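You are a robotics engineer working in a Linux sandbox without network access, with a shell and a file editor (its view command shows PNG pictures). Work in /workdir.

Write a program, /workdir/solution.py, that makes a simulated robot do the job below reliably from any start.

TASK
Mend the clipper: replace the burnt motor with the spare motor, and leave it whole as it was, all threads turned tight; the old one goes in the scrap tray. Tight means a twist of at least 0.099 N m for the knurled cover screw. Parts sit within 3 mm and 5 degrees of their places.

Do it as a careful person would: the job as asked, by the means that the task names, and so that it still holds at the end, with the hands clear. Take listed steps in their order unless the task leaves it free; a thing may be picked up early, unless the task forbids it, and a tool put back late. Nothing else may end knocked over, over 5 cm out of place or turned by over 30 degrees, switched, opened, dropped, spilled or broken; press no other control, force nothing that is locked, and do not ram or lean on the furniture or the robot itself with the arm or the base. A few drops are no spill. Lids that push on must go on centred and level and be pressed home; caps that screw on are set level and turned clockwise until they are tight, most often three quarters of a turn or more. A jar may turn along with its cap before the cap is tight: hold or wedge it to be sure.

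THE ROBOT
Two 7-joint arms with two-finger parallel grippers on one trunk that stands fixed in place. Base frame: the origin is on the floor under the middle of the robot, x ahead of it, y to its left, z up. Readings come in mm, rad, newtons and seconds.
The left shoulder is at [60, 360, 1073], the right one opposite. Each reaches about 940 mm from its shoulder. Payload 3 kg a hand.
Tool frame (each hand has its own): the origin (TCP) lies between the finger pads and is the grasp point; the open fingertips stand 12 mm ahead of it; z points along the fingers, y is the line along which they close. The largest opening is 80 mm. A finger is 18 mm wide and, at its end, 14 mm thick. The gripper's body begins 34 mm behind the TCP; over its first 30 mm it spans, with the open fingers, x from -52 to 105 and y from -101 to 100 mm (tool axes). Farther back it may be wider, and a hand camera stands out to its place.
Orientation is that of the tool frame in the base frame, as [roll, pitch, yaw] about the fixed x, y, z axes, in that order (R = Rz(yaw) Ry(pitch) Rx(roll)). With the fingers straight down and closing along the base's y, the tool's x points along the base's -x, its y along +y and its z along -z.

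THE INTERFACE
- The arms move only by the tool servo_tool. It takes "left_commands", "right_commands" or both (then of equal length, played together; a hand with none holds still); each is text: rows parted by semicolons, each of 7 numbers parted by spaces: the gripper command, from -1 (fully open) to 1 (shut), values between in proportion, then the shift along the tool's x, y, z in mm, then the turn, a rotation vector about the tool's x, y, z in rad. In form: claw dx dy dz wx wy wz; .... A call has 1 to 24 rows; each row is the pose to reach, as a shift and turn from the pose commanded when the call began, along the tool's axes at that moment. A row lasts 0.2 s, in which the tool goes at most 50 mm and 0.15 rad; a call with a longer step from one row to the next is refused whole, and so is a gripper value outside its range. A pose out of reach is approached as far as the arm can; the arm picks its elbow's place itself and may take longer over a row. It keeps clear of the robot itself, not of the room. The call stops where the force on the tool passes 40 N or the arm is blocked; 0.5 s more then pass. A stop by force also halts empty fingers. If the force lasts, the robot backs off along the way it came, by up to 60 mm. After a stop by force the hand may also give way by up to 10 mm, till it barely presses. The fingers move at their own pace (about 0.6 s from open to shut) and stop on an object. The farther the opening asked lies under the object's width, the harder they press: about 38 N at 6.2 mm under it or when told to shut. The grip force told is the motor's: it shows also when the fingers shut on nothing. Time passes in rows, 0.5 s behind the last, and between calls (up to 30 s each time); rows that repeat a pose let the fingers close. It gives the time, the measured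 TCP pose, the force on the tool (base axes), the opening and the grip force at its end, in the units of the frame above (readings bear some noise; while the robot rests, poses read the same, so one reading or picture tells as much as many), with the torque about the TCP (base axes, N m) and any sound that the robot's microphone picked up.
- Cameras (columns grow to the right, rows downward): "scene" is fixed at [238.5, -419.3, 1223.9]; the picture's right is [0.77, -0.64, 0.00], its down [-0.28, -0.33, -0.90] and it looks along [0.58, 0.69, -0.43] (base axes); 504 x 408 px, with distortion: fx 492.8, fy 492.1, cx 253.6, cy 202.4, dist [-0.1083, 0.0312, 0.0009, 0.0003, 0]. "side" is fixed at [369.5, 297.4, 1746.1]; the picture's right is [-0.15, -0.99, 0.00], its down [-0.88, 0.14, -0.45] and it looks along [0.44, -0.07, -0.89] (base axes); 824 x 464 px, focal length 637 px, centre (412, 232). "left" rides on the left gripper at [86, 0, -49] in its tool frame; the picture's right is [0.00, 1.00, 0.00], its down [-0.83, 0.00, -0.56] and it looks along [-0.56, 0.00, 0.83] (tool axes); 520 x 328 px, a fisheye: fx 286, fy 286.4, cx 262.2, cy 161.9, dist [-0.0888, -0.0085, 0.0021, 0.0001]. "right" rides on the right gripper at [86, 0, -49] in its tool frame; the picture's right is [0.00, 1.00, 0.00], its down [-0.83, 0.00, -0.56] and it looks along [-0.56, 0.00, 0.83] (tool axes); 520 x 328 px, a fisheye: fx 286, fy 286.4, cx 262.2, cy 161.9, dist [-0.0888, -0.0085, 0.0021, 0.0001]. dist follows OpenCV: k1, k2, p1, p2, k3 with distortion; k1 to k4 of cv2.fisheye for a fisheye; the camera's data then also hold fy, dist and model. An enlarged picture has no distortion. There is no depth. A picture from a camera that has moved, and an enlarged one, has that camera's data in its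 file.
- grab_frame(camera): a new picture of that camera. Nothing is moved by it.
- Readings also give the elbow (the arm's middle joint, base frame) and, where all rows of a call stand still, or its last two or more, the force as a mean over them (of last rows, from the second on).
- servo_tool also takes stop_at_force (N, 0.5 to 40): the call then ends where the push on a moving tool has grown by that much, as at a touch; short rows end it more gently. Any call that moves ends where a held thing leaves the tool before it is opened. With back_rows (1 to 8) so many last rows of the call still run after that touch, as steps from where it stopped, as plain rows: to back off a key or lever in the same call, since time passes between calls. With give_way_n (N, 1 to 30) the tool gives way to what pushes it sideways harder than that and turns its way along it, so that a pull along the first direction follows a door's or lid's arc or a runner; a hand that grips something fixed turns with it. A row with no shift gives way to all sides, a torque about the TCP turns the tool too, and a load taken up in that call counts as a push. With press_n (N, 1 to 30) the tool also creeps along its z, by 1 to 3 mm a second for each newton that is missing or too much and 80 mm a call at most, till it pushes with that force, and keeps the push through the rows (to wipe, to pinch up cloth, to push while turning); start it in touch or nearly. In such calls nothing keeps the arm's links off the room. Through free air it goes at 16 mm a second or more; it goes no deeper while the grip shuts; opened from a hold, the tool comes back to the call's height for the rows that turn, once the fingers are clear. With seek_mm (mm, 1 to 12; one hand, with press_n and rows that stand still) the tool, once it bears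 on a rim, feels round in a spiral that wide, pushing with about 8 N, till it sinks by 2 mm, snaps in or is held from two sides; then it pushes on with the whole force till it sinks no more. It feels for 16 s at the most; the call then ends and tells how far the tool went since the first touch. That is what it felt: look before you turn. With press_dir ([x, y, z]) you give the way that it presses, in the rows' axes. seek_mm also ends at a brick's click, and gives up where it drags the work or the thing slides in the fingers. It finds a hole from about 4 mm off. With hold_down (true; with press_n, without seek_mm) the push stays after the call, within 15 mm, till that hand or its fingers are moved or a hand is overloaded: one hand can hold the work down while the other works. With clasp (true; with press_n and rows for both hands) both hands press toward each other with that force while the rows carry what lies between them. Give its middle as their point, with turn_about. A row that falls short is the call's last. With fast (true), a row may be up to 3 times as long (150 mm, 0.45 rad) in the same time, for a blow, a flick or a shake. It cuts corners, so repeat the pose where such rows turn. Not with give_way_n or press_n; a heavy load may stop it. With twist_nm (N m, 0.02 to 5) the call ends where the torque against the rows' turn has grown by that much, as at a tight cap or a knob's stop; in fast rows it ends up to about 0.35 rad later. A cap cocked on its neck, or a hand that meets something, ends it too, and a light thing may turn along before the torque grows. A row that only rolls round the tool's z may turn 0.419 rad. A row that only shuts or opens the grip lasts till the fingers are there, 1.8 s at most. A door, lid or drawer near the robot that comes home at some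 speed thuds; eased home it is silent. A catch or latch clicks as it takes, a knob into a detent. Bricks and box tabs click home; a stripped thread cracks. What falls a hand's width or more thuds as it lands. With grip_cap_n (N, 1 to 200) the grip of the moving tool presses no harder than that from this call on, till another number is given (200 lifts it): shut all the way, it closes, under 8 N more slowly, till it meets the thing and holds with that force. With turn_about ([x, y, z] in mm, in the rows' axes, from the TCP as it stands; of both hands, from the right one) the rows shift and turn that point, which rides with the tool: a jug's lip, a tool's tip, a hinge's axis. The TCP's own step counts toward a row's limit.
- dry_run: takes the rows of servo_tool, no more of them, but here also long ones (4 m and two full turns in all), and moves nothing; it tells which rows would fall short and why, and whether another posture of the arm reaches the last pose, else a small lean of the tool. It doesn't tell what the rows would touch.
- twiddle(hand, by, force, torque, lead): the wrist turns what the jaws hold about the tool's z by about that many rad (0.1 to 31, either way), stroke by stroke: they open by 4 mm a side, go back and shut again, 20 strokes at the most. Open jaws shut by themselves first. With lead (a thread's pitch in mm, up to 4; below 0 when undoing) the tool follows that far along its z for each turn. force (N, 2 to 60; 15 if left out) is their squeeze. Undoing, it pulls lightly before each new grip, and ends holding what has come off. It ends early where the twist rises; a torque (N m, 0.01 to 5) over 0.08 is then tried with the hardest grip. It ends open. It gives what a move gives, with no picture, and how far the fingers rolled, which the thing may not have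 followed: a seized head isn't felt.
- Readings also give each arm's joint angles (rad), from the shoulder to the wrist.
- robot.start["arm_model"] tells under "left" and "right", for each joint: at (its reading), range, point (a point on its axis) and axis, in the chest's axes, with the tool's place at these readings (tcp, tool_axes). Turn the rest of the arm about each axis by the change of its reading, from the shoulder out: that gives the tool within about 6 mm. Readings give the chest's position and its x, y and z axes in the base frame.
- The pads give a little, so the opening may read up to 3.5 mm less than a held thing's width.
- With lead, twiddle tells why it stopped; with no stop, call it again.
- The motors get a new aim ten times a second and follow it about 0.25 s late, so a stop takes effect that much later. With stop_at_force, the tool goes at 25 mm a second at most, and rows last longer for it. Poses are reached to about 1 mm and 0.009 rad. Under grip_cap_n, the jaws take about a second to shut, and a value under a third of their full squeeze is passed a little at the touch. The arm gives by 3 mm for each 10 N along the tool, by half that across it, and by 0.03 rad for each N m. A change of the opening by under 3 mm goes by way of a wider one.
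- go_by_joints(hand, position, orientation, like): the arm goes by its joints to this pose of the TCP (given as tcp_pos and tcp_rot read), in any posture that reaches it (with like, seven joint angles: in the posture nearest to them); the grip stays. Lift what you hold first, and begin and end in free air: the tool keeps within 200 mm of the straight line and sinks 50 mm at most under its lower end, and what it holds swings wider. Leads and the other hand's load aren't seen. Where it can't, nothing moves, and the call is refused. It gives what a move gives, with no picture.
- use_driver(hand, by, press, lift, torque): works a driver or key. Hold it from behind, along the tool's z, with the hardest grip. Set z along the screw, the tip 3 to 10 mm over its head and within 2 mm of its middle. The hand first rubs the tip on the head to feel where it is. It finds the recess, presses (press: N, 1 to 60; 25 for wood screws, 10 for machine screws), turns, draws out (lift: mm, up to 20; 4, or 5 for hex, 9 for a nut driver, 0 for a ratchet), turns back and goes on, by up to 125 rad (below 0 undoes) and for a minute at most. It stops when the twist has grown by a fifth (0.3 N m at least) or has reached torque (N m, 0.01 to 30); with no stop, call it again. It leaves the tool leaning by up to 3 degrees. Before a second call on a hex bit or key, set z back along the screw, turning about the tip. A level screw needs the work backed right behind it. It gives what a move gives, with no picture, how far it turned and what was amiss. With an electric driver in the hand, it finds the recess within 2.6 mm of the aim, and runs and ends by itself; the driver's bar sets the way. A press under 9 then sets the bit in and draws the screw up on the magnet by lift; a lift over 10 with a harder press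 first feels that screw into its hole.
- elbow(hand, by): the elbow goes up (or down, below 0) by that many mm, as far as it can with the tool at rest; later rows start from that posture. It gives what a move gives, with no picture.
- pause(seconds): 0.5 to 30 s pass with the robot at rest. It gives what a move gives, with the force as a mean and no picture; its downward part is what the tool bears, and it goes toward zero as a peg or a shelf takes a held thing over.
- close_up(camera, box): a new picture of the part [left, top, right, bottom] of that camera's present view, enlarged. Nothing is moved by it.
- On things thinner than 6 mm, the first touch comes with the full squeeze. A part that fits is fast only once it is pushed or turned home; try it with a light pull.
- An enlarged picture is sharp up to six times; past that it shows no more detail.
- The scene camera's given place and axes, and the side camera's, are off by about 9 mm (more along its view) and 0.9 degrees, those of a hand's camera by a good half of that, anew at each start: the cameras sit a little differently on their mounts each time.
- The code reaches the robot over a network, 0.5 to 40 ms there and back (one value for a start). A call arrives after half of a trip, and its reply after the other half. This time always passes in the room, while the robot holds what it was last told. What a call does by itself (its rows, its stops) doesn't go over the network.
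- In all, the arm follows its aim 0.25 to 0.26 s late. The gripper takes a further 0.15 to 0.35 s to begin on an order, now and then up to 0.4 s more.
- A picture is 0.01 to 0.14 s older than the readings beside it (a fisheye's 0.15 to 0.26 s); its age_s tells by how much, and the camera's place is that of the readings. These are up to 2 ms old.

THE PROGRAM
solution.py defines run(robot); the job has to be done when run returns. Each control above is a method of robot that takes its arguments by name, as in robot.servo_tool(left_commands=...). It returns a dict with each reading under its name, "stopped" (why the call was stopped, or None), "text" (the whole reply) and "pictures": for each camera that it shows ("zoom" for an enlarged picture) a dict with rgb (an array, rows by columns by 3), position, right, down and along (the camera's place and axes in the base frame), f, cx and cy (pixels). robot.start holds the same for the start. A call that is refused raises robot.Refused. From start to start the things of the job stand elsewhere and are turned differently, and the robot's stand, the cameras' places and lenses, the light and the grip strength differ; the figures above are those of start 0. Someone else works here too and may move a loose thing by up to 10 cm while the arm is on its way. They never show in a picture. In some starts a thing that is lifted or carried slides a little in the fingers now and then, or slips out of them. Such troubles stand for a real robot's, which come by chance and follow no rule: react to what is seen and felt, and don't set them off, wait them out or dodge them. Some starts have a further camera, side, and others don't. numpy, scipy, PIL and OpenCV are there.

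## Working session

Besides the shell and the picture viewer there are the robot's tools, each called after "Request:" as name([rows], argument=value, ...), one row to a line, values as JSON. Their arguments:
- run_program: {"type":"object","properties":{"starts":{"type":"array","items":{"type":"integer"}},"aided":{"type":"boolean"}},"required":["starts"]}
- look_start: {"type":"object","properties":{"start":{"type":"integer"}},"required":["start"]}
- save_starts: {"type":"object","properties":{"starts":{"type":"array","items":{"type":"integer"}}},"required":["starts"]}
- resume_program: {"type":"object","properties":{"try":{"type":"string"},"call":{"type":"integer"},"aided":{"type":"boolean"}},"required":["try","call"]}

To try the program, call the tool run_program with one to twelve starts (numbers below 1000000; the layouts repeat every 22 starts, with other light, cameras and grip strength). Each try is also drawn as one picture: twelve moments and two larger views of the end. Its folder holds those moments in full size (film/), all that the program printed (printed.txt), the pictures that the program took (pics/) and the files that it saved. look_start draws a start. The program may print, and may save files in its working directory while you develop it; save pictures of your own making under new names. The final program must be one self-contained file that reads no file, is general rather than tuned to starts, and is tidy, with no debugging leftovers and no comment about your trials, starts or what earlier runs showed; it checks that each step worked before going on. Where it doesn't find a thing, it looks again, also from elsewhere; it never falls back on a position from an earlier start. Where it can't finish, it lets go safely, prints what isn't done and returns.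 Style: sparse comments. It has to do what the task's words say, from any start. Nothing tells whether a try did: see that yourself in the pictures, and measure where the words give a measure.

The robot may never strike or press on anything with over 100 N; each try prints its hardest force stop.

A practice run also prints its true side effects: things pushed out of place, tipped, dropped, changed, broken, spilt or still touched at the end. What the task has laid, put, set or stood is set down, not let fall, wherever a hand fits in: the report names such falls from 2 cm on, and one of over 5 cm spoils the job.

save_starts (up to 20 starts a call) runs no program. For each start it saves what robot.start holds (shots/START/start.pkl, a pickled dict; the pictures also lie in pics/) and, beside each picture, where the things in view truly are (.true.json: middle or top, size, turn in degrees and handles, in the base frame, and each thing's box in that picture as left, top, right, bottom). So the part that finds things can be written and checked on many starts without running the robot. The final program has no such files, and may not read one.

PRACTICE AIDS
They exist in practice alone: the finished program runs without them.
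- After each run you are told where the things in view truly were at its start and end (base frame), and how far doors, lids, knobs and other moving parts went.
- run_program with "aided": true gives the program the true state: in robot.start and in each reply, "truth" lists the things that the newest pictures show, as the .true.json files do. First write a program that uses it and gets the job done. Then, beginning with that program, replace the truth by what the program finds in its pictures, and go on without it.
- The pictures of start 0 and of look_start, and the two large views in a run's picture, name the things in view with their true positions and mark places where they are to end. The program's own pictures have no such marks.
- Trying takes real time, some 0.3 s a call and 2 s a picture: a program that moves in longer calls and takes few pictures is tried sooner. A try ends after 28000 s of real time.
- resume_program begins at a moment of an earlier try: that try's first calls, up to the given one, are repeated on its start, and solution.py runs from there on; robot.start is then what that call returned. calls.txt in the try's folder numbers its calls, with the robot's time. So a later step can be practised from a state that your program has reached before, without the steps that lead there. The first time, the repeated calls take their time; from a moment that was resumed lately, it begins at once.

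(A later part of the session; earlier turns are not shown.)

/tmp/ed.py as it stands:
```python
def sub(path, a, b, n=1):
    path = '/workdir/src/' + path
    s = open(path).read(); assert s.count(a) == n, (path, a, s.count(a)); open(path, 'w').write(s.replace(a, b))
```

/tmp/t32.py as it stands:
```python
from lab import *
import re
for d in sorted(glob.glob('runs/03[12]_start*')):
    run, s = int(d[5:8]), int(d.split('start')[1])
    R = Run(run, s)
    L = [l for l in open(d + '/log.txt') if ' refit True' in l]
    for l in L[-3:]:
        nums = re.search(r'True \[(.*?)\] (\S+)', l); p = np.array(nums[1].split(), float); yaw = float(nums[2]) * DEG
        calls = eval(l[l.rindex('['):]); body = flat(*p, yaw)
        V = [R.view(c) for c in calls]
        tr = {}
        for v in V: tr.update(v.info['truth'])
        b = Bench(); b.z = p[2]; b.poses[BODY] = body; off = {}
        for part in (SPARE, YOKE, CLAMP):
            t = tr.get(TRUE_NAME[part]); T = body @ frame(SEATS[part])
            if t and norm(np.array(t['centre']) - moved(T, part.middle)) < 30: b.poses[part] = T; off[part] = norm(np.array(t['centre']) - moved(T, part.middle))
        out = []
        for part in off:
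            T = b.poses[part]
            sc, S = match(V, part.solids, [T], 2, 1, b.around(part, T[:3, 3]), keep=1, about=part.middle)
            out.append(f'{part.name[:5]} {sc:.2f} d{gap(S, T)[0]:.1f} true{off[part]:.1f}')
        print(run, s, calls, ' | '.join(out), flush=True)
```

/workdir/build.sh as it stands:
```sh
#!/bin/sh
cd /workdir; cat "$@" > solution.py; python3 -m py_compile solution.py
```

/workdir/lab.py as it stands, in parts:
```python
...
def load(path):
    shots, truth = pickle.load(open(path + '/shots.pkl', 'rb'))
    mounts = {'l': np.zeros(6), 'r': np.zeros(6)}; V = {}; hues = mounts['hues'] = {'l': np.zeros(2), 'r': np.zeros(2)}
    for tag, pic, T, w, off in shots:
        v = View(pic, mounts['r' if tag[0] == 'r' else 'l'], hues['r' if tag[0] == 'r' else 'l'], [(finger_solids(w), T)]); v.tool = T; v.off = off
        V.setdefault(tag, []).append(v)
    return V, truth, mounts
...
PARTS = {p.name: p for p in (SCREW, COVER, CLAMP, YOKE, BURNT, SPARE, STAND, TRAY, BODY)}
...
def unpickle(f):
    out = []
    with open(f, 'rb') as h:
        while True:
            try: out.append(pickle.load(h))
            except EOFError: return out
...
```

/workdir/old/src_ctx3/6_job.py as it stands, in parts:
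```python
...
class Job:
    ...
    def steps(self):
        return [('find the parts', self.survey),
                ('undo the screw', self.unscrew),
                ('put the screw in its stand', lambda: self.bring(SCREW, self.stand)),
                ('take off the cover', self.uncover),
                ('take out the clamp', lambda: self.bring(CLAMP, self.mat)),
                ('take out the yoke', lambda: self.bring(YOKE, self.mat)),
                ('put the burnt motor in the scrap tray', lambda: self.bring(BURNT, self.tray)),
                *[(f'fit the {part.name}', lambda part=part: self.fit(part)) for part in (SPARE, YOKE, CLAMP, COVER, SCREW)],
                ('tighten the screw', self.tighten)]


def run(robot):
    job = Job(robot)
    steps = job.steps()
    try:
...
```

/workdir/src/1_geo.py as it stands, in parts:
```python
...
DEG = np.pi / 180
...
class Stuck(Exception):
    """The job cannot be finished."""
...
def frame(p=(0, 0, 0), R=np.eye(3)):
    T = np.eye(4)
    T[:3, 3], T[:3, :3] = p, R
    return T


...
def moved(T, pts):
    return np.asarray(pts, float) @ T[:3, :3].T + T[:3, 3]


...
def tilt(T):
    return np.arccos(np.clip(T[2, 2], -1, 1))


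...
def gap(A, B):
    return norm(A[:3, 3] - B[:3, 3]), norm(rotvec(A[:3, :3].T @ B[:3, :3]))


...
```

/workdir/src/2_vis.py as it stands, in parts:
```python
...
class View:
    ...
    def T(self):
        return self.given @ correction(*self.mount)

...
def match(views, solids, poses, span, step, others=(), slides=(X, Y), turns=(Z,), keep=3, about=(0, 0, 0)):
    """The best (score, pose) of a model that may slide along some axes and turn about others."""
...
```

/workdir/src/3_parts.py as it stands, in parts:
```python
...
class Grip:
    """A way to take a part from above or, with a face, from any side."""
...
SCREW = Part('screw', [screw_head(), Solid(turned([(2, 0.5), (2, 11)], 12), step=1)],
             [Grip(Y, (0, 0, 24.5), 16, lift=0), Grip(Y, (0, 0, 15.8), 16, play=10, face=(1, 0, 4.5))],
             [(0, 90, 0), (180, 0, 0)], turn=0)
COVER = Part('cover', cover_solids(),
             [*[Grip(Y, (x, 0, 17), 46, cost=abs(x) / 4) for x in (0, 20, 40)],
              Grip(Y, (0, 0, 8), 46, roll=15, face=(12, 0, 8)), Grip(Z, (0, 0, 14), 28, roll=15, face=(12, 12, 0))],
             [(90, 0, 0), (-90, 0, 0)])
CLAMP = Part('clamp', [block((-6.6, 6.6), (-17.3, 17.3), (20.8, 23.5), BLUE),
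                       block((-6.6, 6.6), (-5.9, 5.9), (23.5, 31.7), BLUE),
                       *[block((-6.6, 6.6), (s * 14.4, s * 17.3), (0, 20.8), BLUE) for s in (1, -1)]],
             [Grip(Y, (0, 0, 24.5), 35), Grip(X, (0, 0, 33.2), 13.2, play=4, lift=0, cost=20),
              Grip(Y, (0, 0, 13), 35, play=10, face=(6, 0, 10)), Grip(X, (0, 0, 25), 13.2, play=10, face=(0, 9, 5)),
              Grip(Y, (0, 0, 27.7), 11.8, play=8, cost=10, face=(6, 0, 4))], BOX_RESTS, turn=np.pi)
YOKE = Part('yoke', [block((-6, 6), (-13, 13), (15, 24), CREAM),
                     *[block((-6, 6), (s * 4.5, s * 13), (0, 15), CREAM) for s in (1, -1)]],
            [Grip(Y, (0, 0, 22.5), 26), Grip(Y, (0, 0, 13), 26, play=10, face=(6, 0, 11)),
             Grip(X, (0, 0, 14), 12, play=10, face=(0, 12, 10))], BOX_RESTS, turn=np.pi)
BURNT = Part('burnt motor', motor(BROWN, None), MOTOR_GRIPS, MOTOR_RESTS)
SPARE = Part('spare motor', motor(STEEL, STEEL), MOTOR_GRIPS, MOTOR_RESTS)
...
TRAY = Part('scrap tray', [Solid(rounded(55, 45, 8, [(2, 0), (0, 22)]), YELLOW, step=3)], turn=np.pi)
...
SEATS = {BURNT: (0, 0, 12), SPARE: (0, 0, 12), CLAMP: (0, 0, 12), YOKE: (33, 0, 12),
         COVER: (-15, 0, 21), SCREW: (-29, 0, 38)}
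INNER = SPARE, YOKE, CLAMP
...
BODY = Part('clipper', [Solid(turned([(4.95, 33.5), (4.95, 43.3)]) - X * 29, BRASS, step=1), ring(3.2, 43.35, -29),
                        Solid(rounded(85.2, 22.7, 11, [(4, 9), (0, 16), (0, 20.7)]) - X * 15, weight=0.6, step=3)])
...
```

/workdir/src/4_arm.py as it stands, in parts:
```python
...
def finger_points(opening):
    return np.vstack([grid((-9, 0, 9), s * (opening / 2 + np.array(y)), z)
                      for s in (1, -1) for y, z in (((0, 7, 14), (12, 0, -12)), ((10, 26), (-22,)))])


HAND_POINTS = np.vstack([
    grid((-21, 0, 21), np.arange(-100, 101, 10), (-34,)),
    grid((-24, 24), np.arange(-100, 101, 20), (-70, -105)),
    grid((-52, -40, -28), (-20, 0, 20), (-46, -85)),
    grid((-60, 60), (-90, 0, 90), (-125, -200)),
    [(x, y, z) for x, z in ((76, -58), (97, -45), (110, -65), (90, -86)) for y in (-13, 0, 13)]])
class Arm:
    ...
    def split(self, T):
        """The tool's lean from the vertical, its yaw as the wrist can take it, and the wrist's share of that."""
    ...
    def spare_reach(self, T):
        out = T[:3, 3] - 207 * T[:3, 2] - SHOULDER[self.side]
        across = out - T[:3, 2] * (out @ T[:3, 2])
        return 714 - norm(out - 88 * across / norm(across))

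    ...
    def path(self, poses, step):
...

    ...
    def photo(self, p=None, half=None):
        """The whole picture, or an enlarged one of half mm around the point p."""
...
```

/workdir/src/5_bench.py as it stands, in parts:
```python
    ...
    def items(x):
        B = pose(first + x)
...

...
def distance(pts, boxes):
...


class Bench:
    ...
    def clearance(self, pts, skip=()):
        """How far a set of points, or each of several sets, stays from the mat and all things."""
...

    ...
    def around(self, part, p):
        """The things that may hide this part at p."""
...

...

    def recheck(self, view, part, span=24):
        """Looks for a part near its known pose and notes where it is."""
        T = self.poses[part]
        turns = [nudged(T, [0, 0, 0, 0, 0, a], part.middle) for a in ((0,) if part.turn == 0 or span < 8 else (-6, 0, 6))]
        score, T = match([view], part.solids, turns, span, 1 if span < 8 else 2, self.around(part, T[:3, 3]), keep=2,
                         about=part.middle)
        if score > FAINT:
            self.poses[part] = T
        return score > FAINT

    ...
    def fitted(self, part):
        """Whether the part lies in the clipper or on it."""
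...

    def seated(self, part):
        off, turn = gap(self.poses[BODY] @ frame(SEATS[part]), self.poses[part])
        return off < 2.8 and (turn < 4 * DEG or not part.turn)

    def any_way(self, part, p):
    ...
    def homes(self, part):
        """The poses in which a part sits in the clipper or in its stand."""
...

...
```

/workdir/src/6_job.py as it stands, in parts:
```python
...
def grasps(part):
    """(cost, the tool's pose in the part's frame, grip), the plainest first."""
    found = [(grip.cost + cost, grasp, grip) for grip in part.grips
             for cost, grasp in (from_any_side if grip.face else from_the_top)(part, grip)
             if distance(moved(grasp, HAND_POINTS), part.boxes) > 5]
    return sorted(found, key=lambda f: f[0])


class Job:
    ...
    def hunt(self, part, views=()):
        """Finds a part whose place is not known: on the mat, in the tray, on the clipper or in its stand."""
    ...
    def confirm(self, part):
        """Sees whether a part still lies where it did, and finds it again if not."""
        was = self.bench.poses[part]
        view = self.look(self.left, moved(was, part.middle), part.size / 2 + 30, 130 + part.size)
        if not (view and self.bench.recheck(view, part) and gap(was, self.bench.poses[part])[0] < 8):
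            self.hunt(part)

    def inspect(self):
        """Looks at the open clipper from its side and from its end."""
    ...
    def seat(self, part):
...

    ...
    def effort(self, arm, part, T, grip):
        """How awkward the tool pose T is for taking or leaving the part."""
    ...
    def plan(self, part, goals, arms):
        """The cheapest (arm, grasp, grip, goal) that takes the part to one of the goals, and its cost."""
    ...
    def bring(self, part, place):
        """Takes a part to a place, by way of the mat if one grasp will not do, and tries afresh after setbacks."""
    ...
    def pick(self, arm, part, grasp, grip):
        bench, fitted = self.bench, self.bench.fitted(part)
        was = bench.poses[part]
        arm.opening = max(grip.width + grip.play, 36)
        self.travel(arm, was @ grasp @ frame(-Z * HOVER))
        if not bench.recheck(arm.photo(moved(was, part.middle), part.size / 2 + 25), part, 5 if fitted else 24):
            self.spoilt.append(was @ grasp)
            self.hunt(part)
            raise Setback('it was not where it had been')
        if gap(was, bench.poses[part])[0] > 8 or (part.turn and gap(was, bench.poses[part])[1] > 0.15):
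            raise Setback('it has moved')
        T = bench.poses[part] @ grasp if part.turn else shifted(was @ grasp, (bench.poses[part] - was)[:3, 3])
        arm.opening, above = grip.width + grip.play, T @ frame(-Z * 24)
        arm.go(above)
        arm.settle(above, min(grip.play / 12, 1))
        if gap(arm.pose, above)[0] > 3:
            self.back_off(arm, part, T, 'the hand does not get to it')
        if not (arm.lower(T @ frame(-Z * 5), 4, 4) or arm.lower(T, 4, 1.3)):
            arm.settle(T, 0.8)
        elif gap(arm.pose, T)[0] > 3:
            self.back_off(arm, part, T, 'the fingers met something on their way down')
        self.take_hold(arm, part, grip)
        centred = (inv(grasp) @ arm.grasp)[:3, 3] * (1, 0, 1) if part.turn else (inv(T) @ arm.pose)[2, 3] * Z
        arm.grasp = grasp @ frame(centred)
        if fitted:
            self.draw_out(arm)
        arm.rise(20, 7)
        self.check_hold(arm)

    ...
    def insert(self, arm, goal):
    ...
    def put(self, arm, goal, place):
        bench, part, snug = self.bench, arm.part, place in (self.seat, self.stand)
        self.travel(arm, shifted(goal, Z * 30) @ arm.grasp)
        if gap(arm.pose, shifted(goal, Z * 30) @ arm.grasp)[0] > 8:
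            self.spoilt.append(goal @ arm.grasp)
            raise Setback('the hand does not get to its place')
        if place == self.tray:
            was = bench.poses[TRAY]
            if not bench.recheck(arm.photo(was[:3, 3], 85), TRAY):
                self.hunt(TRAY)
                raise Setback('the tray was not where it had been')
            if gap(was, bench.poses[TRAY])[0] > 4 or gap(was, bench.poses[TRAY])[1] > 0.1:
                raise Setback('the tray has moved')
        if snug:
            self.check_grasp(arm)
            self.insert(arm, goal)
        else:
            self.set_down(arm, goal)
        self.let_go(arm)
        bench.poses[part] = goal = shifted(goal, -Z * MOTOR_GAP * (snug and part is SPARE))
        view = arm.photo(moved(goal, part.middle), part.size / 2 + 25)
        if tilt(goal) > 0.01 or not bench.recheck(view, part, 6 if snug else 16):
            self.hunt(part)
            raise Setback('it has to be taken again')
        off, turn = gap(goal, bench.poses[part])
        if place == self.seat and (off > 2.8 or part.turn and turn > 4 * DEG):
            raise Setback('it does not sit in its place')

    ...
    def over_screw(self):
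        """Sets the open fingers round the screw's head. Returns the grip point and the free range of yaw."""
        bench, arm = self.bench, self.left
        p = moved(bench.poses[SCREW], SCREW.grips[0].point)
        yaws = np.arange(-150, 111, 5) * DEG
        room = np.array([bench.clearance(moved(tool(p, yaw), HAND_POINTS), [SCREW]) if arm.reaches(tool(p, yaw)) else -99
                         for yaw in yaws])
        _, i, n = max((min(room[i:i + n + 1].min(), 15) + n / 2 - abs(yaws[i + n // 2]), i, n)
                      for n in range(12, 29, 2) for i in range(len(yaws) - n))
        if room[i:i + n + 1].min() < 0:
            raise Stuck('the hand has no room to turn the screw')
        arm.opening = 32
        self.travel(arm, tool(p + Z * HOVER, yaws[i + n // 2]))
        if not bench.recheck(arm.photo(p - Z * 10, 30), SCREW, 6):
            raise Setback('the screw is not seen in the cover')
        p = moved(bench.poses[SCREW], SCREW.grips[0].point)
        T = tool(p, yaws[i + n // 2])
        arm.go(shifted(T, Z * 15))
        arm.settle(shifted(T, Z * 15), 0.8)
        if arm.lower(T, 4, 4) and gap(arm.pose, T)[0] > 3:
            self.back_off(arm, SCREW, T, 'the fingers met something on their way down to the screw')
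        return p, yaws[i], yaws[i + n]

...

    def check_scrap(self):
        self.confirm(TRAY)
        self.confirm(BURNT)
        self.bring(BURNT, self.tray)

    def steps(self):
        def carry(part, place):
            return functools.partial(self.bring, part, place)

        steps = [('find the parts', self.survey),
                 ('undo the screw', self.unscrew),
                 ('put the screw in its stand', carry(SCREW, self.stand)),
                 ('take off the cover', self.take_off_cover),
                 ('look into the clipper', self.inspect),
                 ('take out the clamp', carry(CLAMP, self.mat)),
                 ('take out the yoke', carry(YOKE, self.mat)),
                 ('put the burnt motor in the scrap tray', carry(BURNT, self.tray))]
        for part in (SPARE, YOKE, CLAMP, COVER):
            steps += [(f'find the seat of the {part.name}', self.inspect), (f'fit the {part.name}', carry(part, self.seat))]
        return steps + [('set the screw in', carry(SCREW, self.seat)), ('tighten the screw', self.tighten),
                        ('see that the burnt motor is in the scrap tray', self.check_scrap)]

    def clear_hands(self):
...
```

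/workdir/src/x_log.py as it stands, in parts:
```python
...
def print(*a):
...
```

```bash
cd /workdir; cat > /tmp/e2.py <<'E'
import sys; sys.path.insert(0, '/tmp')
from ed import sub
sub('5_bench.py', '''        off, turn = gap(self.poses[BODY] @ frame(SEATS[part]), self.poses[part])
        return off < 2.8 and (turn < 4 * DEG or not part.turn)
''', '''        gaps = [gap(T, self.poses[part]) for T in self.homes(part)]
        return any(off < 2.8 and (turn < 4 * DEG or not part.turn) for off, turn in gaps)
''')
sub('6_job.py', '''        off, turn = gap(goal, bench.poses[part])
        if place == self.seat and (off > 2.8 or part.turn and turn > 4 * DEG):
''', '''        if place == self.seat and not bench.seated(part):
''')
sub('5_bench.py', "    def recheck(self, view, part, span=24):", "    def recheck(self, views, part, span=24):")
sub('5_bench.py', "match([view], part.solids, turns, span, 1 if span < 8 else 2, self.around(part, T[:3, 3]), keep=2,", "match(views, part.solids, turns, span, 1 if span < 8 else 2, self.around(part, T[:3, 3]), keep=2,")
sub('6_job.py', "self.bench.recheck(view, part) and", "self.bench.recheck([view], part) and")
sub('6_job.py', "bench.recheck(arm.photo(moved(was, part.middle), part.size / 2 + 25), part,", "bench.recheck([arm.photo(moved(was, part.middle), part.size / 2 + 25)], part,")
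sub('6_job.py', "bench.recheck(arm.photo(was[:3, 3], 85), TRAY)", "bench.recheck([arm.photo(was[:3, 3], 85)], TRAY)")
sub('6_job.py', "bench.recheck(view, part, 6 if snug else 16)", "bench.recheck([view], part, 6 if snug else 16)")
sub('6_job.py', "bench.recheck(arm.photo(p - Z * 10, 30), SCREW, 6)", "bench.recheck([arm.photo(p - Z * 10, 30)], SCREW, 6)")
sub('6_job.py', '''    def check_scrap(self):''', '''    def sits(self, part, views):
        """Whether a part is seen in its seat. One that should be there and is not gets looked for."""
        bench = self.bench
        if bench.fitted(part) and not (bench.seated(part) and bench.recheck(views, part, 2) and bench.seated(part)):
            self.hunt(part)
        return bench.seated(part)

    def fit_inside(self):
        """Fits the spare motor, the yoke and the clamp in turn, until all three are seen in their seats."""
        for _ in range(8):
            for part in set(INNER) - set(self.bench.poses):
                self.hunt(part)
            views = self.inspect()
            todo = list(itertools.dropwhile(lambda part: self.sits(part, views), INNER))
            if not todo:
                return
            for later in filter(self.bench.fitted, todo[:0:-1]):
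                self.bring(later, self.mat)
            self.bring(todo[0], self.seat)
        raise Stuck('the parts do not stay in their seats')

    def check_scrap(self):''')
sub('6_job.py', '''        steps = [('find the parts', self.survey),
                 ('undo the screw', self.unscrew),
                 ('put the screw in its stand', carry(SCREW, self.stand)),
                 ('take off the cover', self.take_off_cover),
                 ('look into the clipper', self.inspect),
                 ('take out the clamp', carry(CLAMP, self.mat)),
                 ('take out the yoke', carry(YOKE, self.mat)),
                 ('put the burnt motor in the scrap tray', carry(BURNT, self.tray))]
        for part in (SPARE, YOKE, CLAMP, COVER):
            steps += [(f'find the seat of the {part.name}', self.inspect), (f'fit the {part.name}', carry(part, self.seat))]
        return steps + [('set the screw in', carry(SCREW, self.seat)), ('tighten the screw', self.tighten),
                        ('see that the burnt motor is in the scrap tray', self.check_scrap)]
''', '''        return [('find the parts', self.survey),
                ('undo the screw', self.unscrew),
                ('put the screw in its stand', carry(SCREW, self.stand)),
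                ('take off the cover', self.take_off_cover),
                ('look into the clipper', self.inspect),
                ('take out the clamp', carry(CLAMP, self.mat)),
                ('take out the yoke', carry(YOKE, self.mat)),
                ('put the burnt motor in the scrap tray', carry(BURNT, self.tray)),
                ('fit the spare motor, the yoke and the clamp', self.fit_inside),
                ('put on the cover', carry(COVER, self.seat)),
                ('set the screw in', carry(SCREW, self.seat)),
                ('tighten the screw', self.tighten),
                ('see that the burnt motor is in the scrap tray', self.check_scrap)]
''')
E
python3 /tmp/e2.py; sed -i 's/d{gap(S, T)\[0\]:.1f} true/d{gap(S, T)[0]:.1f} t{gap(S, T)[1]\/DEG:.1f} true/' /tmp/t32.py; ./py /tmp/t32.py | grep -o ' t[0-9.]* ' | sort -k1.3n | uniq -c | tail -8; cat mock.py | head -60; python3 mock.py 8 16 2>&1 | tail -12
```

```text
     10  t0.9 
      2  t1.0 
      2  t1.1 
      1  t1.2 
      1  t1.3 
      1  t1.4 
      1  t1.8 
      1  t6.7 
# kinematic stand-in: checks row limits and the flow of the job, with perfect sight
import sys, os, json, glob, pickle
os.makedirs('/tmp/mock', exist_ok=True); os.chdir('/tmp/mock')
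src = ''.join(open(f).read() for f in sorted(glob.glob('/workdir/src/[0-9]_*.py')))
exec(compile(src, 'sol', 'exec'))
def world(n):
    f = sorted(glob.glob(f'/workdir/runs/*_start{n}/bench.pkl'))
    if f: return pickle.load(open(f[-1], 'rb'))
    T = {}
    for f in glob.glob(f'/workdir/shots/{n}/pics/*.true.json'):
        for t in json.load(open(f))['things']: T[t['name']] = t
    b = flat(*T['hair clipper body']['centre'][:2], 742, -np.pi / 2)
    P = {'clipper': b, 'screw stand': b @ frame((-175, 10, 0)), 'spare motor': SPARE.resting(rot(Z * T['spare motor']['yaw'] * DEG), *T['spare motor']['centre'][:2], 742),
         'scrap tray': flat(*(T['scrap tray'].get('top') or T['scrap tray']['centre'])[:2], 742, T['scrap tray']['yaw'] * DEG)}
    mat = (abs(PLAN[..., 0] - b[0, 3] - 40) < 210) & (abs(PLAN[..., 1] - 130) < 500)
    return 742, P, [([(np.array([0, 58, -100]), np.array([300, 480, 300]))], flat(b[0, 3] + 52, b[1, 3] + 29, 742) @ frame(R=rot(Y * CARD_LEAN)))], mat
class Robot:
    class Refused(Exception): pass
    def __init__(s, n):
        s.start = pickle.load(open('/workdir/shots/0/start.pkl', 'rb')); s.r = dict(s.start); s.t = 0; s.calls = 0; s.turn = 0; s.least = {}
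        s.T = {k: frame(s.start[k + '_tcp_pos'], Rotation.from_euler('xyz', s.start[k + '_tcp_rot']).as_matrix()) for k in ('left', 'right')}
    def reply(s, stopped=None):
        s.calls += 1; r = dict(s.r, stopped=stopped)
        for k, T in s.T.items():
            r[k + '_tcp_pos'] = T[:3, 3].copy(); r[k + '_tcp_rot'] = Rotation.from_matrix(T[:3, :3]).as_euler('xyz'); r[k + '_mean force'] = [0, 0, 0]
        return r
    def pause(s, seconds): s.t += seconds; return s.reply()
    def twiddle(s, **k): return s.reply('torque')
    def servo_tool(s, left_commands=None, right_commands=None, **o):
        k = 'left' if left_commands else 'right'; rows = np.array([r.split() for r in (left_commands or right_commands).split(';')], float)
        assert len(rows) <= 24; T0 = s.T[k]; arm = getattr(s.job, k); s.t += 0.5
        for row in rows:
            T = T0 @ frame(row[1:4], rot(row[4:])); d, a = gap(s.T[k], T); w = rotvec(inv(s.T[k]) @ T); s.t += 0.2
            assert d <= 50 and (a <= 0.15 or a <= 0.419 and norm(w[:2]) < 1e-3), (d, a)
            if arm.spare_reach(T) < -1: print('   short', k, T[:3, 3].round(), round(arm.spare_reach(T)))
            f = sys._getframe(); names = []
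            while f: names.append(f.f_code.co_name); f.f_code.co_name == 'put' and arm.part and setattr(s, 'goal', f.f_locals['goal'] @ arm.grasp); f = f.f_back
            if 'put' in names and 'lower' in names and T[2, 3] < s.goal[2, 3]: s.T[k] = s.goal; return s.reply('force')
            if 'twist_nm' in o:
                s.turn += a
                if s.turn > 38: return s.reply('torque')
            s.T[k] = T; op = (1 - row[0]) * 40
            wide = next((fr for fr in [sys._getframe(i) for i in range(1, len(names))] if fr.f_code.co_name == 'take_hold'), None)
            s.r[k + '_gripper_width'] = arm.grip.width - 1 if arm.part else wide.f_locals['grip'].width - 1 if wide else max(op, 15)
        return s.reply()
for n in map(int, sys.argv[1:]):
    z, P, card, mat = world(n); robot = Robot(n); print('=== layout', n)
    P = {p: P[p.name] for p in (BODY, STAND, SPARE, TRAY)}
    Arm.photo = lambda self, p=None, half=None: type('V', (), dict(hidden_by=[]))()
    def survey(self):
        robot.job = self; b = self.bench; b.z, b.card, b.mat = z, card, mat; b.poses = dict(P); b.poses.update({p: P[BODY] @ frame(SEATS[p]) for p in (COVER, SCREW)})
    Job.survey = survey; Bench.recheck = lambda *a, **k: True; Job.check_grasp = lambda *a, **k: True; Job.confirm = lambda *a: None; Bench.refit_clipper = lambda *a: True; Job.hunt = lambda *a: None
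    if not hasattr(Job, 'plan0'): Job.plan0, Job.over0 = Job.plan, Job.over_screw
    import time
    def plan(self, part, goals, arms):
        t = time.time(); r, cost = Job.plan0(self, part, goals, arms)
        if r:
            out = []
            for T in ([self.bench.poses[part] @ r[1]] if part in self.bench.poses else []) + [r[3] @ r[1]]:
                lean, yaw, _ = r[0].split(T); out.append(f'{T[:3, 3].round()} yaw {yaw / DEG:.0f} reach {r[0].spare_reach(T):.0f} hand {self.bench.clearance(moved(T, HAND_POINTS), [part]):.0f}')
cover        4 left z17 lean 0: [590. 120. 780.] yaw -90 reach 213 hand 28 -> [500. 325. 759.] yaw -90 reach 345 hand 24 
clamp        10 left z24 lean 0: [590. 105. 779.] yaw -90 reach 206 hand 27 -> [485. 190. 767.] yaw -90 reach 331 hand 30 
yoke         8 left z22 lean 0: [590.  72. 777.] yaw -90 reach 191 hand 36 -> [575. 340. 765.] yaw -90 reach 275 hand 27 
burnt motor  11 left z21 lean 0: [590. 105. 775.] yaw -90 reach 206 hand 23 -> [ 550. -216.  767.] yaw -90 reach 39 hand 37 
spare motor  11 left z19 lean 0: [684.  63. 761.] yaw -6 reach 102 hand 37 -> [590. 105. 775.] yaw -90 reach 206 hand 23 
yoke         2 left z22 lean 0: [575. 340. 765.] yaw -90 reach 275 hand 27 -> [590.  72. 777.] yaw -90 reach 191 hand 36 
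clamp        1 left z24 lean 0: [485. 190. 767.] yaw -90 reach 331 hand 30 -> [590. 105. 779.] yaw -90 reach 206 hand 27 
cover        2 left z17 lean 0: [500. 325. 759.] yaw -90 reach 345 hand 24 -> [590. 120. 780.] yaw -90 reach 213 hand 28 
screw        0 left z24 lean 0: [600. 280. 773.] yaw -61 reach 247 hand 22 -> [590. 134. 809.] yaw -75 reach 223 hand 51 
arc -70 70
The clipper is mended.
calls 223 time 395
```

```bash
cd /workdir; grep -n "DROP" runs/032_start29/log.txt; ./lg 032 29 186 330 230 | grep -v "label\|spots" | head -60
```

```text
51:[ 192  350] DROP clamp [-61.08 -48.08  43.8 ]
[190 347] load 0.03
[192 350] DROP clamp [-61.08 -48.08 43.8]
[195 355] hunt clamp
[204 369] see identify clamp 0.80 at [630.47 266.6 748.51] yaw 16.9 tilt 90.0 true [631.0, 267.0, 749.0] -26.0 tilt 90 pic 204
[204 369] FOUND [630.47 266.6 748.51] 168 90 true [631.0, 267.0, 749.0] -26.0 tilt 90
[204 369] PRINT clamp: it slipped from the fingers
[204 369] plan clamp 114: left grasp [10.39 0. 33.7] lean 60 yaw -120 goal [695. 220. 741.91] -120 spare 150 hand 12
[204 369] plan clamp 110: left grasp [8.86 0. 29.26] lean 57 yaw 60 goal [683.05 -44.64 744.48] 60 spare 27 hand 14
[204 369] pick left clamp
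[207 388] see recheck clamp 0.59 at [628.71 266.29 748.51] yaw 168.2 tilt 90.0 true [631.0, 267.0, 749.0] -26.0 tilt 90 pic 207
[213 395] ! left [649.1 272.7 763.] w 20.3 touch 
[214 397] hunt clamp
[221 410] see identify clamp 0.82 at [630.38 266.75 748.51] yaw 17.2 tilt 90.0 true [630.0, 267.0, 749.0] 13.0 tilt 90 pic 221
[221 410] PRINT clamp: the fingers met something on their way down
[221 410] plan clamp 129: left grasp [10.39 0. 33.7] lean 60 yaw -120 goal [695. 220. 741.91] -120 spare 150 hand 12
[221 410] plan clamp 110: left grasp [8.86 0. 29.26] lean 57 yaw 60 goal [683.05 -44.64 744.48] 60 spare 27 hand 14
[221 410] pick left clamp
[224 430] see recheck clamp 0.59 at [628.49 266.3 748.51] yaw 168.2 tilt 90.0 true [630.0, 267.0, 749.0] 13.0 tilt 90 pic 224
[230 437] ! left [648. 272.9 763.8] w 20.2 touch 
[231 438] hunt clamp
[238 451] see identify clamp 0.84 at [630.06 266.74 748.51] yaw 17.2 tilt 90.0 true [630.0, 267.0, 749.0] 13.0 tilt 90 pic 238
[238 451] PRINT clamp: the fingers met something on their way down
[238 451] plan clamp 144: left grasp [10.39 0. 33.7] lean 60 yaw -120 goal [695. 220. 741.91] -120 spare 150 hand 12
[238 451] plan clamp 110: left grasp [8.86 0. 29.26] lean 57 yaw 60 goal [683.05 -44.64 744.48] 60 spare 27 hand 14
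[238 451] pick left clamp
[241 470] see recheck clamp 0.88 at [629.29 266.96 748.51] yaw 168.3 tilt 90.0 true [630.0, 267.0, 749.0] 13.0 tilt 90 pic 241
[246 476] ! left [643.3 270.6 767.2] w 20.1 touch 
[247 477] hunt clamp
[254 490] see identify clamp 0.78 at [630.07 266.67 748.51] yaw 17.4 tilt 90.0 true [630.0, 267.0, 749.0] 12.0 tilt 90 pic 254
[254 490] PRINT clamp: the fingers met something on their way down
[254 490] plan clamp 144: left grasp [10.39 0. 33.7] lean 60 yaw -120 goal [695. 220. 741.91] -120 spare 150 hand 12
[254 490] plan clamp 125: left grasp [8.86 0. 29.26] lean 57 yaw 60 goal [683.05 -44.64 744.48] 60 spare 27 hand 14
[254 490] pick left clamp
[257 509] see recheck clamp 0.60 at [628.21 266.16 748.51] yaw 168.2 tilt 90.0 true [630.0, 267.0, 749.0] 12.0 tilt 90 pic 257
[259 513] ! left [648.2 271.6 763.2] w 19.8 touch 
[260 514] hunt clamp
[267 527] see identify clamp 0.86 at [629.31 266.69 748.51] yaw 17.1 tilt 90.0 true [630.0, 267.0, 749.0] 12.0 tilt 90 pic 267
[267 527] PRINT clamp: the fingers met something on their way down
[267 527] plan clamp 159: left grasp [10.39 0. 33.7] lean 60 yaw -120 goal [695. 220. 741.91] -120 spare 150 hand 12
[267 527] plan clamp 125: left grasp [8.86 0. 29.26] lean 57 yaw 60 goal [683.05 -44.64 744.48] 60 spare 27 hand 14
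[267 527] pick left clamp
[270 546] see recheck clamp 0.89 at [628.58 266.96 748.51] yaw 168.3 tilt 90.0 true [630.0, 267.0, 749.0] 12.0 tilt 90 pic 270
[274 551] ! left [643.7 271.1 767.1] w 20.2 touch 
[275 552] hunt clamp
[282 565] see identify clamp 0.84 at [629.94 266.97 748.51] yaw 17.2 tilt 90.0 true [630.0, 267.0, 749.0] 12.0 tilt 90 pic 282
[282 565] PRINT clamp: the fingers met something on their way down
[282 565] plan clamp 159: left grasp [10.39 0. 33.7] lean 60 yaw -120 goal [695. 220. 741.91] -120 spare 150 hand 12
[282 565] plan clamp 130: left grasp [11.28 0. 31.8] lean 36 yaw -120 goal [684.43 -42.22 745.64] 60 spare 46 hand 10
[282 565] pick left clamp
[286 587] see recheck clamp 0.88 at [630.15 266.78 748.51] yaw 168.2 tilt 90.0 true [630.0, 267.0, 749.0] 12.0 tilt 90 pic 286
[290 592] ! left [645.9 272.1 765.7] w 20.3 touch 
[291 593] hunt clamp
[297 601] see identify clamp 0.86 at [629.87 266.82 748.51] yaw 17.1 tilt 90.0 true [630.0, 267.0, 749.0] 12.0 tilt 90 pic 297
[297 601] PRINT clamp: the fingers met something on their way down
[297 601] plan clamp 159: left grasp [10.39 0. 33.7] lean 60 yaw -120 goal [695. 220. 741.91] -120 spare 150 hand 12
[297 601] plan clamp 140: left grasp [8.86 0. 29.26] lean 57 yaw 60 goal [683.05 -44.64 744.48] 60 spare 27 hand 14
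[297 601] pick left clamp
[300 622] see recheck clamp 0.55 at [627.83 266.47 748.51] yaw 168.2 tilt 90.0 true [630.0, 267.0, 749.0] 12.0 tilt 90 pic 300
[306 628] ! left [648.1 272.3 763.3] w 20.0 touch 
[307 629] hunt clamp
```

```bash
cd /workdir; grep -n "DROP" runs/032_start22/log.txt; ./lg 032 22 505 700 230 | grep -v "label\|spots" | head -40
```

```text
193:[ 517 1065] DROP screw [-127.37    6.43   52.4 ]
[506 1049] see recheck cover 0.57 at [789.82 218.45 777.71] yaw -90.4 tilt 0.0 true [790.0, 219.0, 778.0] -90.0 tilt 0 pic 506
[506 1049] plan screw 2: left grasp [0. 0. 24.5] lean 0 yaw -60 goal [789.62 232.74 784.39] 180 spare 59 hand 19
[506 1049] pick left screw
[509 1054] see recheck screw 0.94 at [799.88 380.38 758.79] yaw -123.5 tilt 0.0 true [800.0, 380.0, 758.0] 10.0 tilt 0 pic 509
[515 1062] holds w 14.5 grip 48.8 at [800. 380.1 772.3]
[517 1065] DROP screw [-127.37 6.43 52.4]
[520 1070] hunt screw
[529 1081] see identify screw 0.91 at [796.82 330.8 752.29] yaw -1.9 tilt 0.0 true [797.0, 331.0, 752.0] -9.0 tilt 0 pic 529
[529 1081] FOUND [796.82 330.8 752.29] -2 0 true [797.0, 331.0, 752.0] -9.0 tilt 0
[529 1081] PRINT screw: it slipped from the fingers
[529 1081] plan screw none
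[529 1081] plan screw none
[529 1081] PRINT set the screw in: no way to carry the screw was found
[530 1093] PRINT Not done: set the screw in; tighten the screw; see that the burnt motor is in the scrap tray
[530 1093] end
```

```bash
cd /workdir; cat /tmp/t12.py; cat > /tmp/e3.py <<'E'
import sys; sys.path.insert(0, '/tmp')
from ed import sub
sub('6_job.py', '''             if distance(moved(grasp, HAND_POINTS), part.boxes) > 5]
''', '''             if distance(moved(grasp, HAND_POINTS), part.boxes) > 5
             and (grip.roll or distance(moved(grasp, finger_points(grip.width + 3)), part.boxes) > 1)]
''')
E
python3 /tmp/e3.py; cat > /tmp/t35.py <<'E'
from lab import *
class Rb: start = pickle.load(open('/workdir/shots/0/start.pkl', 'rb'))
def make(run, s, partname, k=-1):
    d = f'runs/{run:03d}_start{s}'
    z, poses, card, mat = pickle.load(open(d + '/bench.pkl', 'rb'))
    job = Job(Rb); b = job.bench; b.z, b.card, b.mat = z, card, mat; b.wall = poses['clipper'][0, 3] + 250
    f = [f for f in unpickle(d + '/finds.pkl') if f['part'] == partname][k]
    b.poses = {PARTS[n]: T for n, T in f['poses'].items()}
    m = [m for m in unpickle(d + '/matches.pkl') if m['part'] == partname and m['who'] == 'identify'][k]
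    b.poses[PARTS[partname]] = m['T']
    return job
if __name__ == '__main__':
    job = make(32, 22, 'screw'); b = job.bench; T = b.poses[SCREW]; print(T)
    for cost, grasp, grip in grasps(SCREW)[:14]:
        P = T @ grasp
        print(round(cost), grasp[:3, 3], job.effort(job.left, SCREW, P, grip), 'fingers', b.clearance(moved(P, finger_points(grip.width + grip.play)), [SCREW]).round(1), 'hand', b.clearance(moved(P, HAND_POINTS), [SCREW]).round(1), job.left.spare_reach(P).round(), job.left.split(P)[1] / DEG)
    print(job.plan(SCREW, job.seat(SCREW), [job.left])[1])
    job = make(32, 29, 'clamp', 0); b = job.bench
    for place in (job.mat, job.between, job.seat):
        r, c = job.plan(CLAMP, place(CLAMP), [job.left]); print(place.__name__, c, r and (r[1][:3, 3], r[2].width, tilt(r[3]) / DEG))
E
./py /tmp/t35.py
```

```text
# offline: can the planner get a fallen spare motor back to its seat?
from lab import *
import types
lay=sys.argv[1]; N=int(sys.argv[2]); rng=np.random.default_rng(int(sys.argv[3]) if len(sys.argv)>3 else 0)
z,P,card,mat=pickle.load(open(f'runs/{lay}/bench.pkl','rb'))
robot=types.SimpleNamespace(start=pickle.load(open('/workdir/shots/0/start.pkl','rb')))
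def settle(part,T,z):
    R=T[:3,:3]; u=R[2]; yaw=heading(T)
    if tilt(T)<0.66: R2=rot(np.cross(R[:,2],Z)/max(np.sin(tilt(T)),1e-9)*tilt(T))@R
    else:
        if u[0]>0.88: v=X
        else:
            v=u*(0,1,1)/norm(u*(0,1,1))
            if abs(v[2])>0.74: v=Z*np.sign(v[2])
        w=np.cross(R@v,Z); R2=rot(w/max(norm(w),1e-9)*np.arcsin(min(norm(w),1)))@R
    m=moved(T,part.middle); return part.resting(R2,m[0],m[1],z)
for k in range(N):
    j=Job(robot); b=j.bench; b.z,b.card,b.mat=z,card,mat
    b.poses={PARTS[n]:T for n,T in P.items() if n in('clipper','screw stand','scrap tray')}; B=b.poses[BODY]
    while True:
        roll=rng.choice([0,180,rng.uniform(50,130)*rng.choice([-1,1])],p=[.45,.35,.2]); 
        R=rot(Z*rng.uniform(0,6.3))@(rot(X*roll*DEG) if rng.random()>0.07 else rot(Y*-np.pi/2))
        p=moved(B,(rng.uniform(-60,150),rng.uniform(-90,85),0)); T=SPARE.resting(R,p[0],p[1],z)
        c=min(distance(moved(inv(Q)@T,SPARE.pts),bx) for bx,Q in b.things([]))
        if 0<c<25: break
    b.poses[SPARE]=T; txt=f'{moved(inv(B)@T,SPARE.middle).round()} yaw {heading(inv(B)@T)/DEG:.0f} tilt {tilt(T)/DEG:.0f} gap {c:.0f}:'; detour=AWKWARD/2; t=time.time()
    try:
        for n in range(7):
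            way,(arm,g,grip,goal)=j.next_carry(SPARE,j.seat,detour)
            txt+=f' {arm.side[0]}{"XYZ"[grip.axis.argmax()]}>{tilt(goal)/DEG:.0f}'
            if way==j.seat: txt+=' SEAT'; break
            b.poses[SPARE]=settle(SPARE,goal,z); detour+=AWKWARD*(tilt(goal)<0.01)
    except Stuck as e: txt+=' STUCK'
    print(txt,f'{time.time()-t:.0f}s',flush=True)
[[  1.     0.03   0.   796.82]
 [ -0.03   1.     0.   330.8 ]
 [  0.     0.     1.   741.59]
 [  0.     0.     0.     1.  ]]
0 [ 0.   0.  24.5] inf fingers -3.6 hand 9.1 57.0 -1.891856372700573
0 [ 0.   0.  24.5] inf fingers 5.5 hand -18.5 57.0 88.1081436272994
0 [ 0.   0.  24.5] inf fingers -3.6 hand -13.2 57.0 -181.8918563727006
0 [ 0.   0.  24.5] inf fingers 5.5 hand -18.5 57.0 -91.8918563727006
5 [ 0.   0.  24.5] inf fingers -4.8 hand 4.9 88.0 -1.8918563727005666
5 [ 0.   0.  24.5] inf fingers -4.8 hand 7.4 22.0 -1.891856372700573
5 [ 0.   0.  24.5] inf fingers 4.6 hand -18.2 56.0 88.1081436272994
5 [ 0.   0.  24.5] inf fingers 7.2 hand -20.5 56.0 88.10814362729943
5 [ 0.   0.  24.5] inf fingers -4.8 hand -30.9 22.0 -181.8918563727006
5 [ 0.   0.  24.5] inf fingers -4.8 hand 4.9 88.0 -181.89185637270057
5 [ 0.   0.  24.5] inf fingers 7.2 hand -20.5 56.0 -91.89185637270057
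5 [ 0.   0.  24.5] inf fingers 4.6 hand -18.2 56.0 -91.89185637270057
10 [ 0.   0.  24.5] inf fingers -7.3 hand 3.1 113.0 -1.8918563727005666
10 [ 0.   0.  24.5] inf fingers -4.2 hand 7.0 -16.0 -1.8918563727005602
inf
mat inf None
between 122.6441829894722 (array([-8.86,  0.  , 14.56]), 35, np.float64(34.37746770784941))
seat inf None
```

```bash
cd /workdir; cat > /tmp/e3.py <<'E'
import sys; sys.path.insert(0, '/tmp')
from ed import sub
sub('6_job.py', '''             and (grip.roll or distance(moved(grasp, finger_points(grip.width + 3)), part.boxes) > 1)]
''', '''             and (part is not CLAMP or distance(moved(grasp, finger_points(grip.width + 3)), part.boxes) > 1)]
''')
sub('3_parts.py', "             [Grip(Y, (0, 0, 24.5), 16, lift=0), Grip(Y, (0, 0, 15.8), 16, play=10, face=(1, 0, 4.5))],\n",
 "             [Grip(Y, (0, 0, 24.5), 16, lift=0), Grip(Y, (0, 0, 24.5), 16, play=5, lift=0, cost=30),\n              Grip(Y, (0, 0, 15.8), 16, play=10, face=(1, 0, 4.5))],\n")
E
python3 /tmp/e3.py; ./py /tmp/t35.py
```

```text
[[  1.     0.03   0.   796.82]
 [ -0.03   1.     0.   330.8 ]
 [  0.     0.     1.   741.59]
 [  0.     0.     0.     1.  ]]
0 [ 0.   0.  24.5] inf fingers -3.6 hand 9.1 57.0 -1.891856372700573
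0 [ 0.   0.  24.5] inf fingers -4.1 hand 9.1 57.0 28.10814362729942
0 [ 0.   0.  24.5] inf fingers 3.9 hand -6.2 57.0 58.108143627299434
0 [ 0.   0.  24.5] inf fingers 5.5 hand -18.5 57.0 88.1081436272994
0 [ 0.   0.  24.5] inf fingers -0.6 hand -16.1 57.0 118.10814362729941
0 [ 0.   0.  24.5] inf fingers -3.8 hand 4.3 57.0 -211.89185637270057
0 [ 0.   0.  24.5] inf fingers -3.6 hand -13.2 57.0 -181.8918563727006
0 [ 0.   0.  24.5] inf fingers -4.1 hand -6.5 57.0 -151.89185637270054
0 [ 0.   0.  24.5] inf fingers 3.9 hand -6.2 57.0 -121.89185637270062
0 [ 0.   0.  24.5] inf fingers 5.5 hand -18.5 57.0 -91.8918563727006
0 [ 0.   0.  24.5] inf fingers -0.6 hand -16.1 57.0 -61.89185637270055
0 [ 0.   0.  24.5] inf fingers -3.8 hand 8.7 57.0 -31.891856372700616
5 [ 0.   0.  24.5] inf fingers -4.8 hand 4.9 88.0 -1.8918563727005666
5 [ 0.   0.  24.5] inf fingers -4.8 hand 7.4 22.0 -1.891856372700573
inf
mat inf None
between 122.6441829894722 (array([-8.86,  0.  , 14.56]), 35, np.float64(34.37746770784941))
seat inf None
```

```bash
cd /workdir; ./build.sh src/[0-9]_*.py src/x_log.py; python3 mock.py 17 2>&1 | tail -2
```

```text
The clipper is mended.
calls 237 time 428
```

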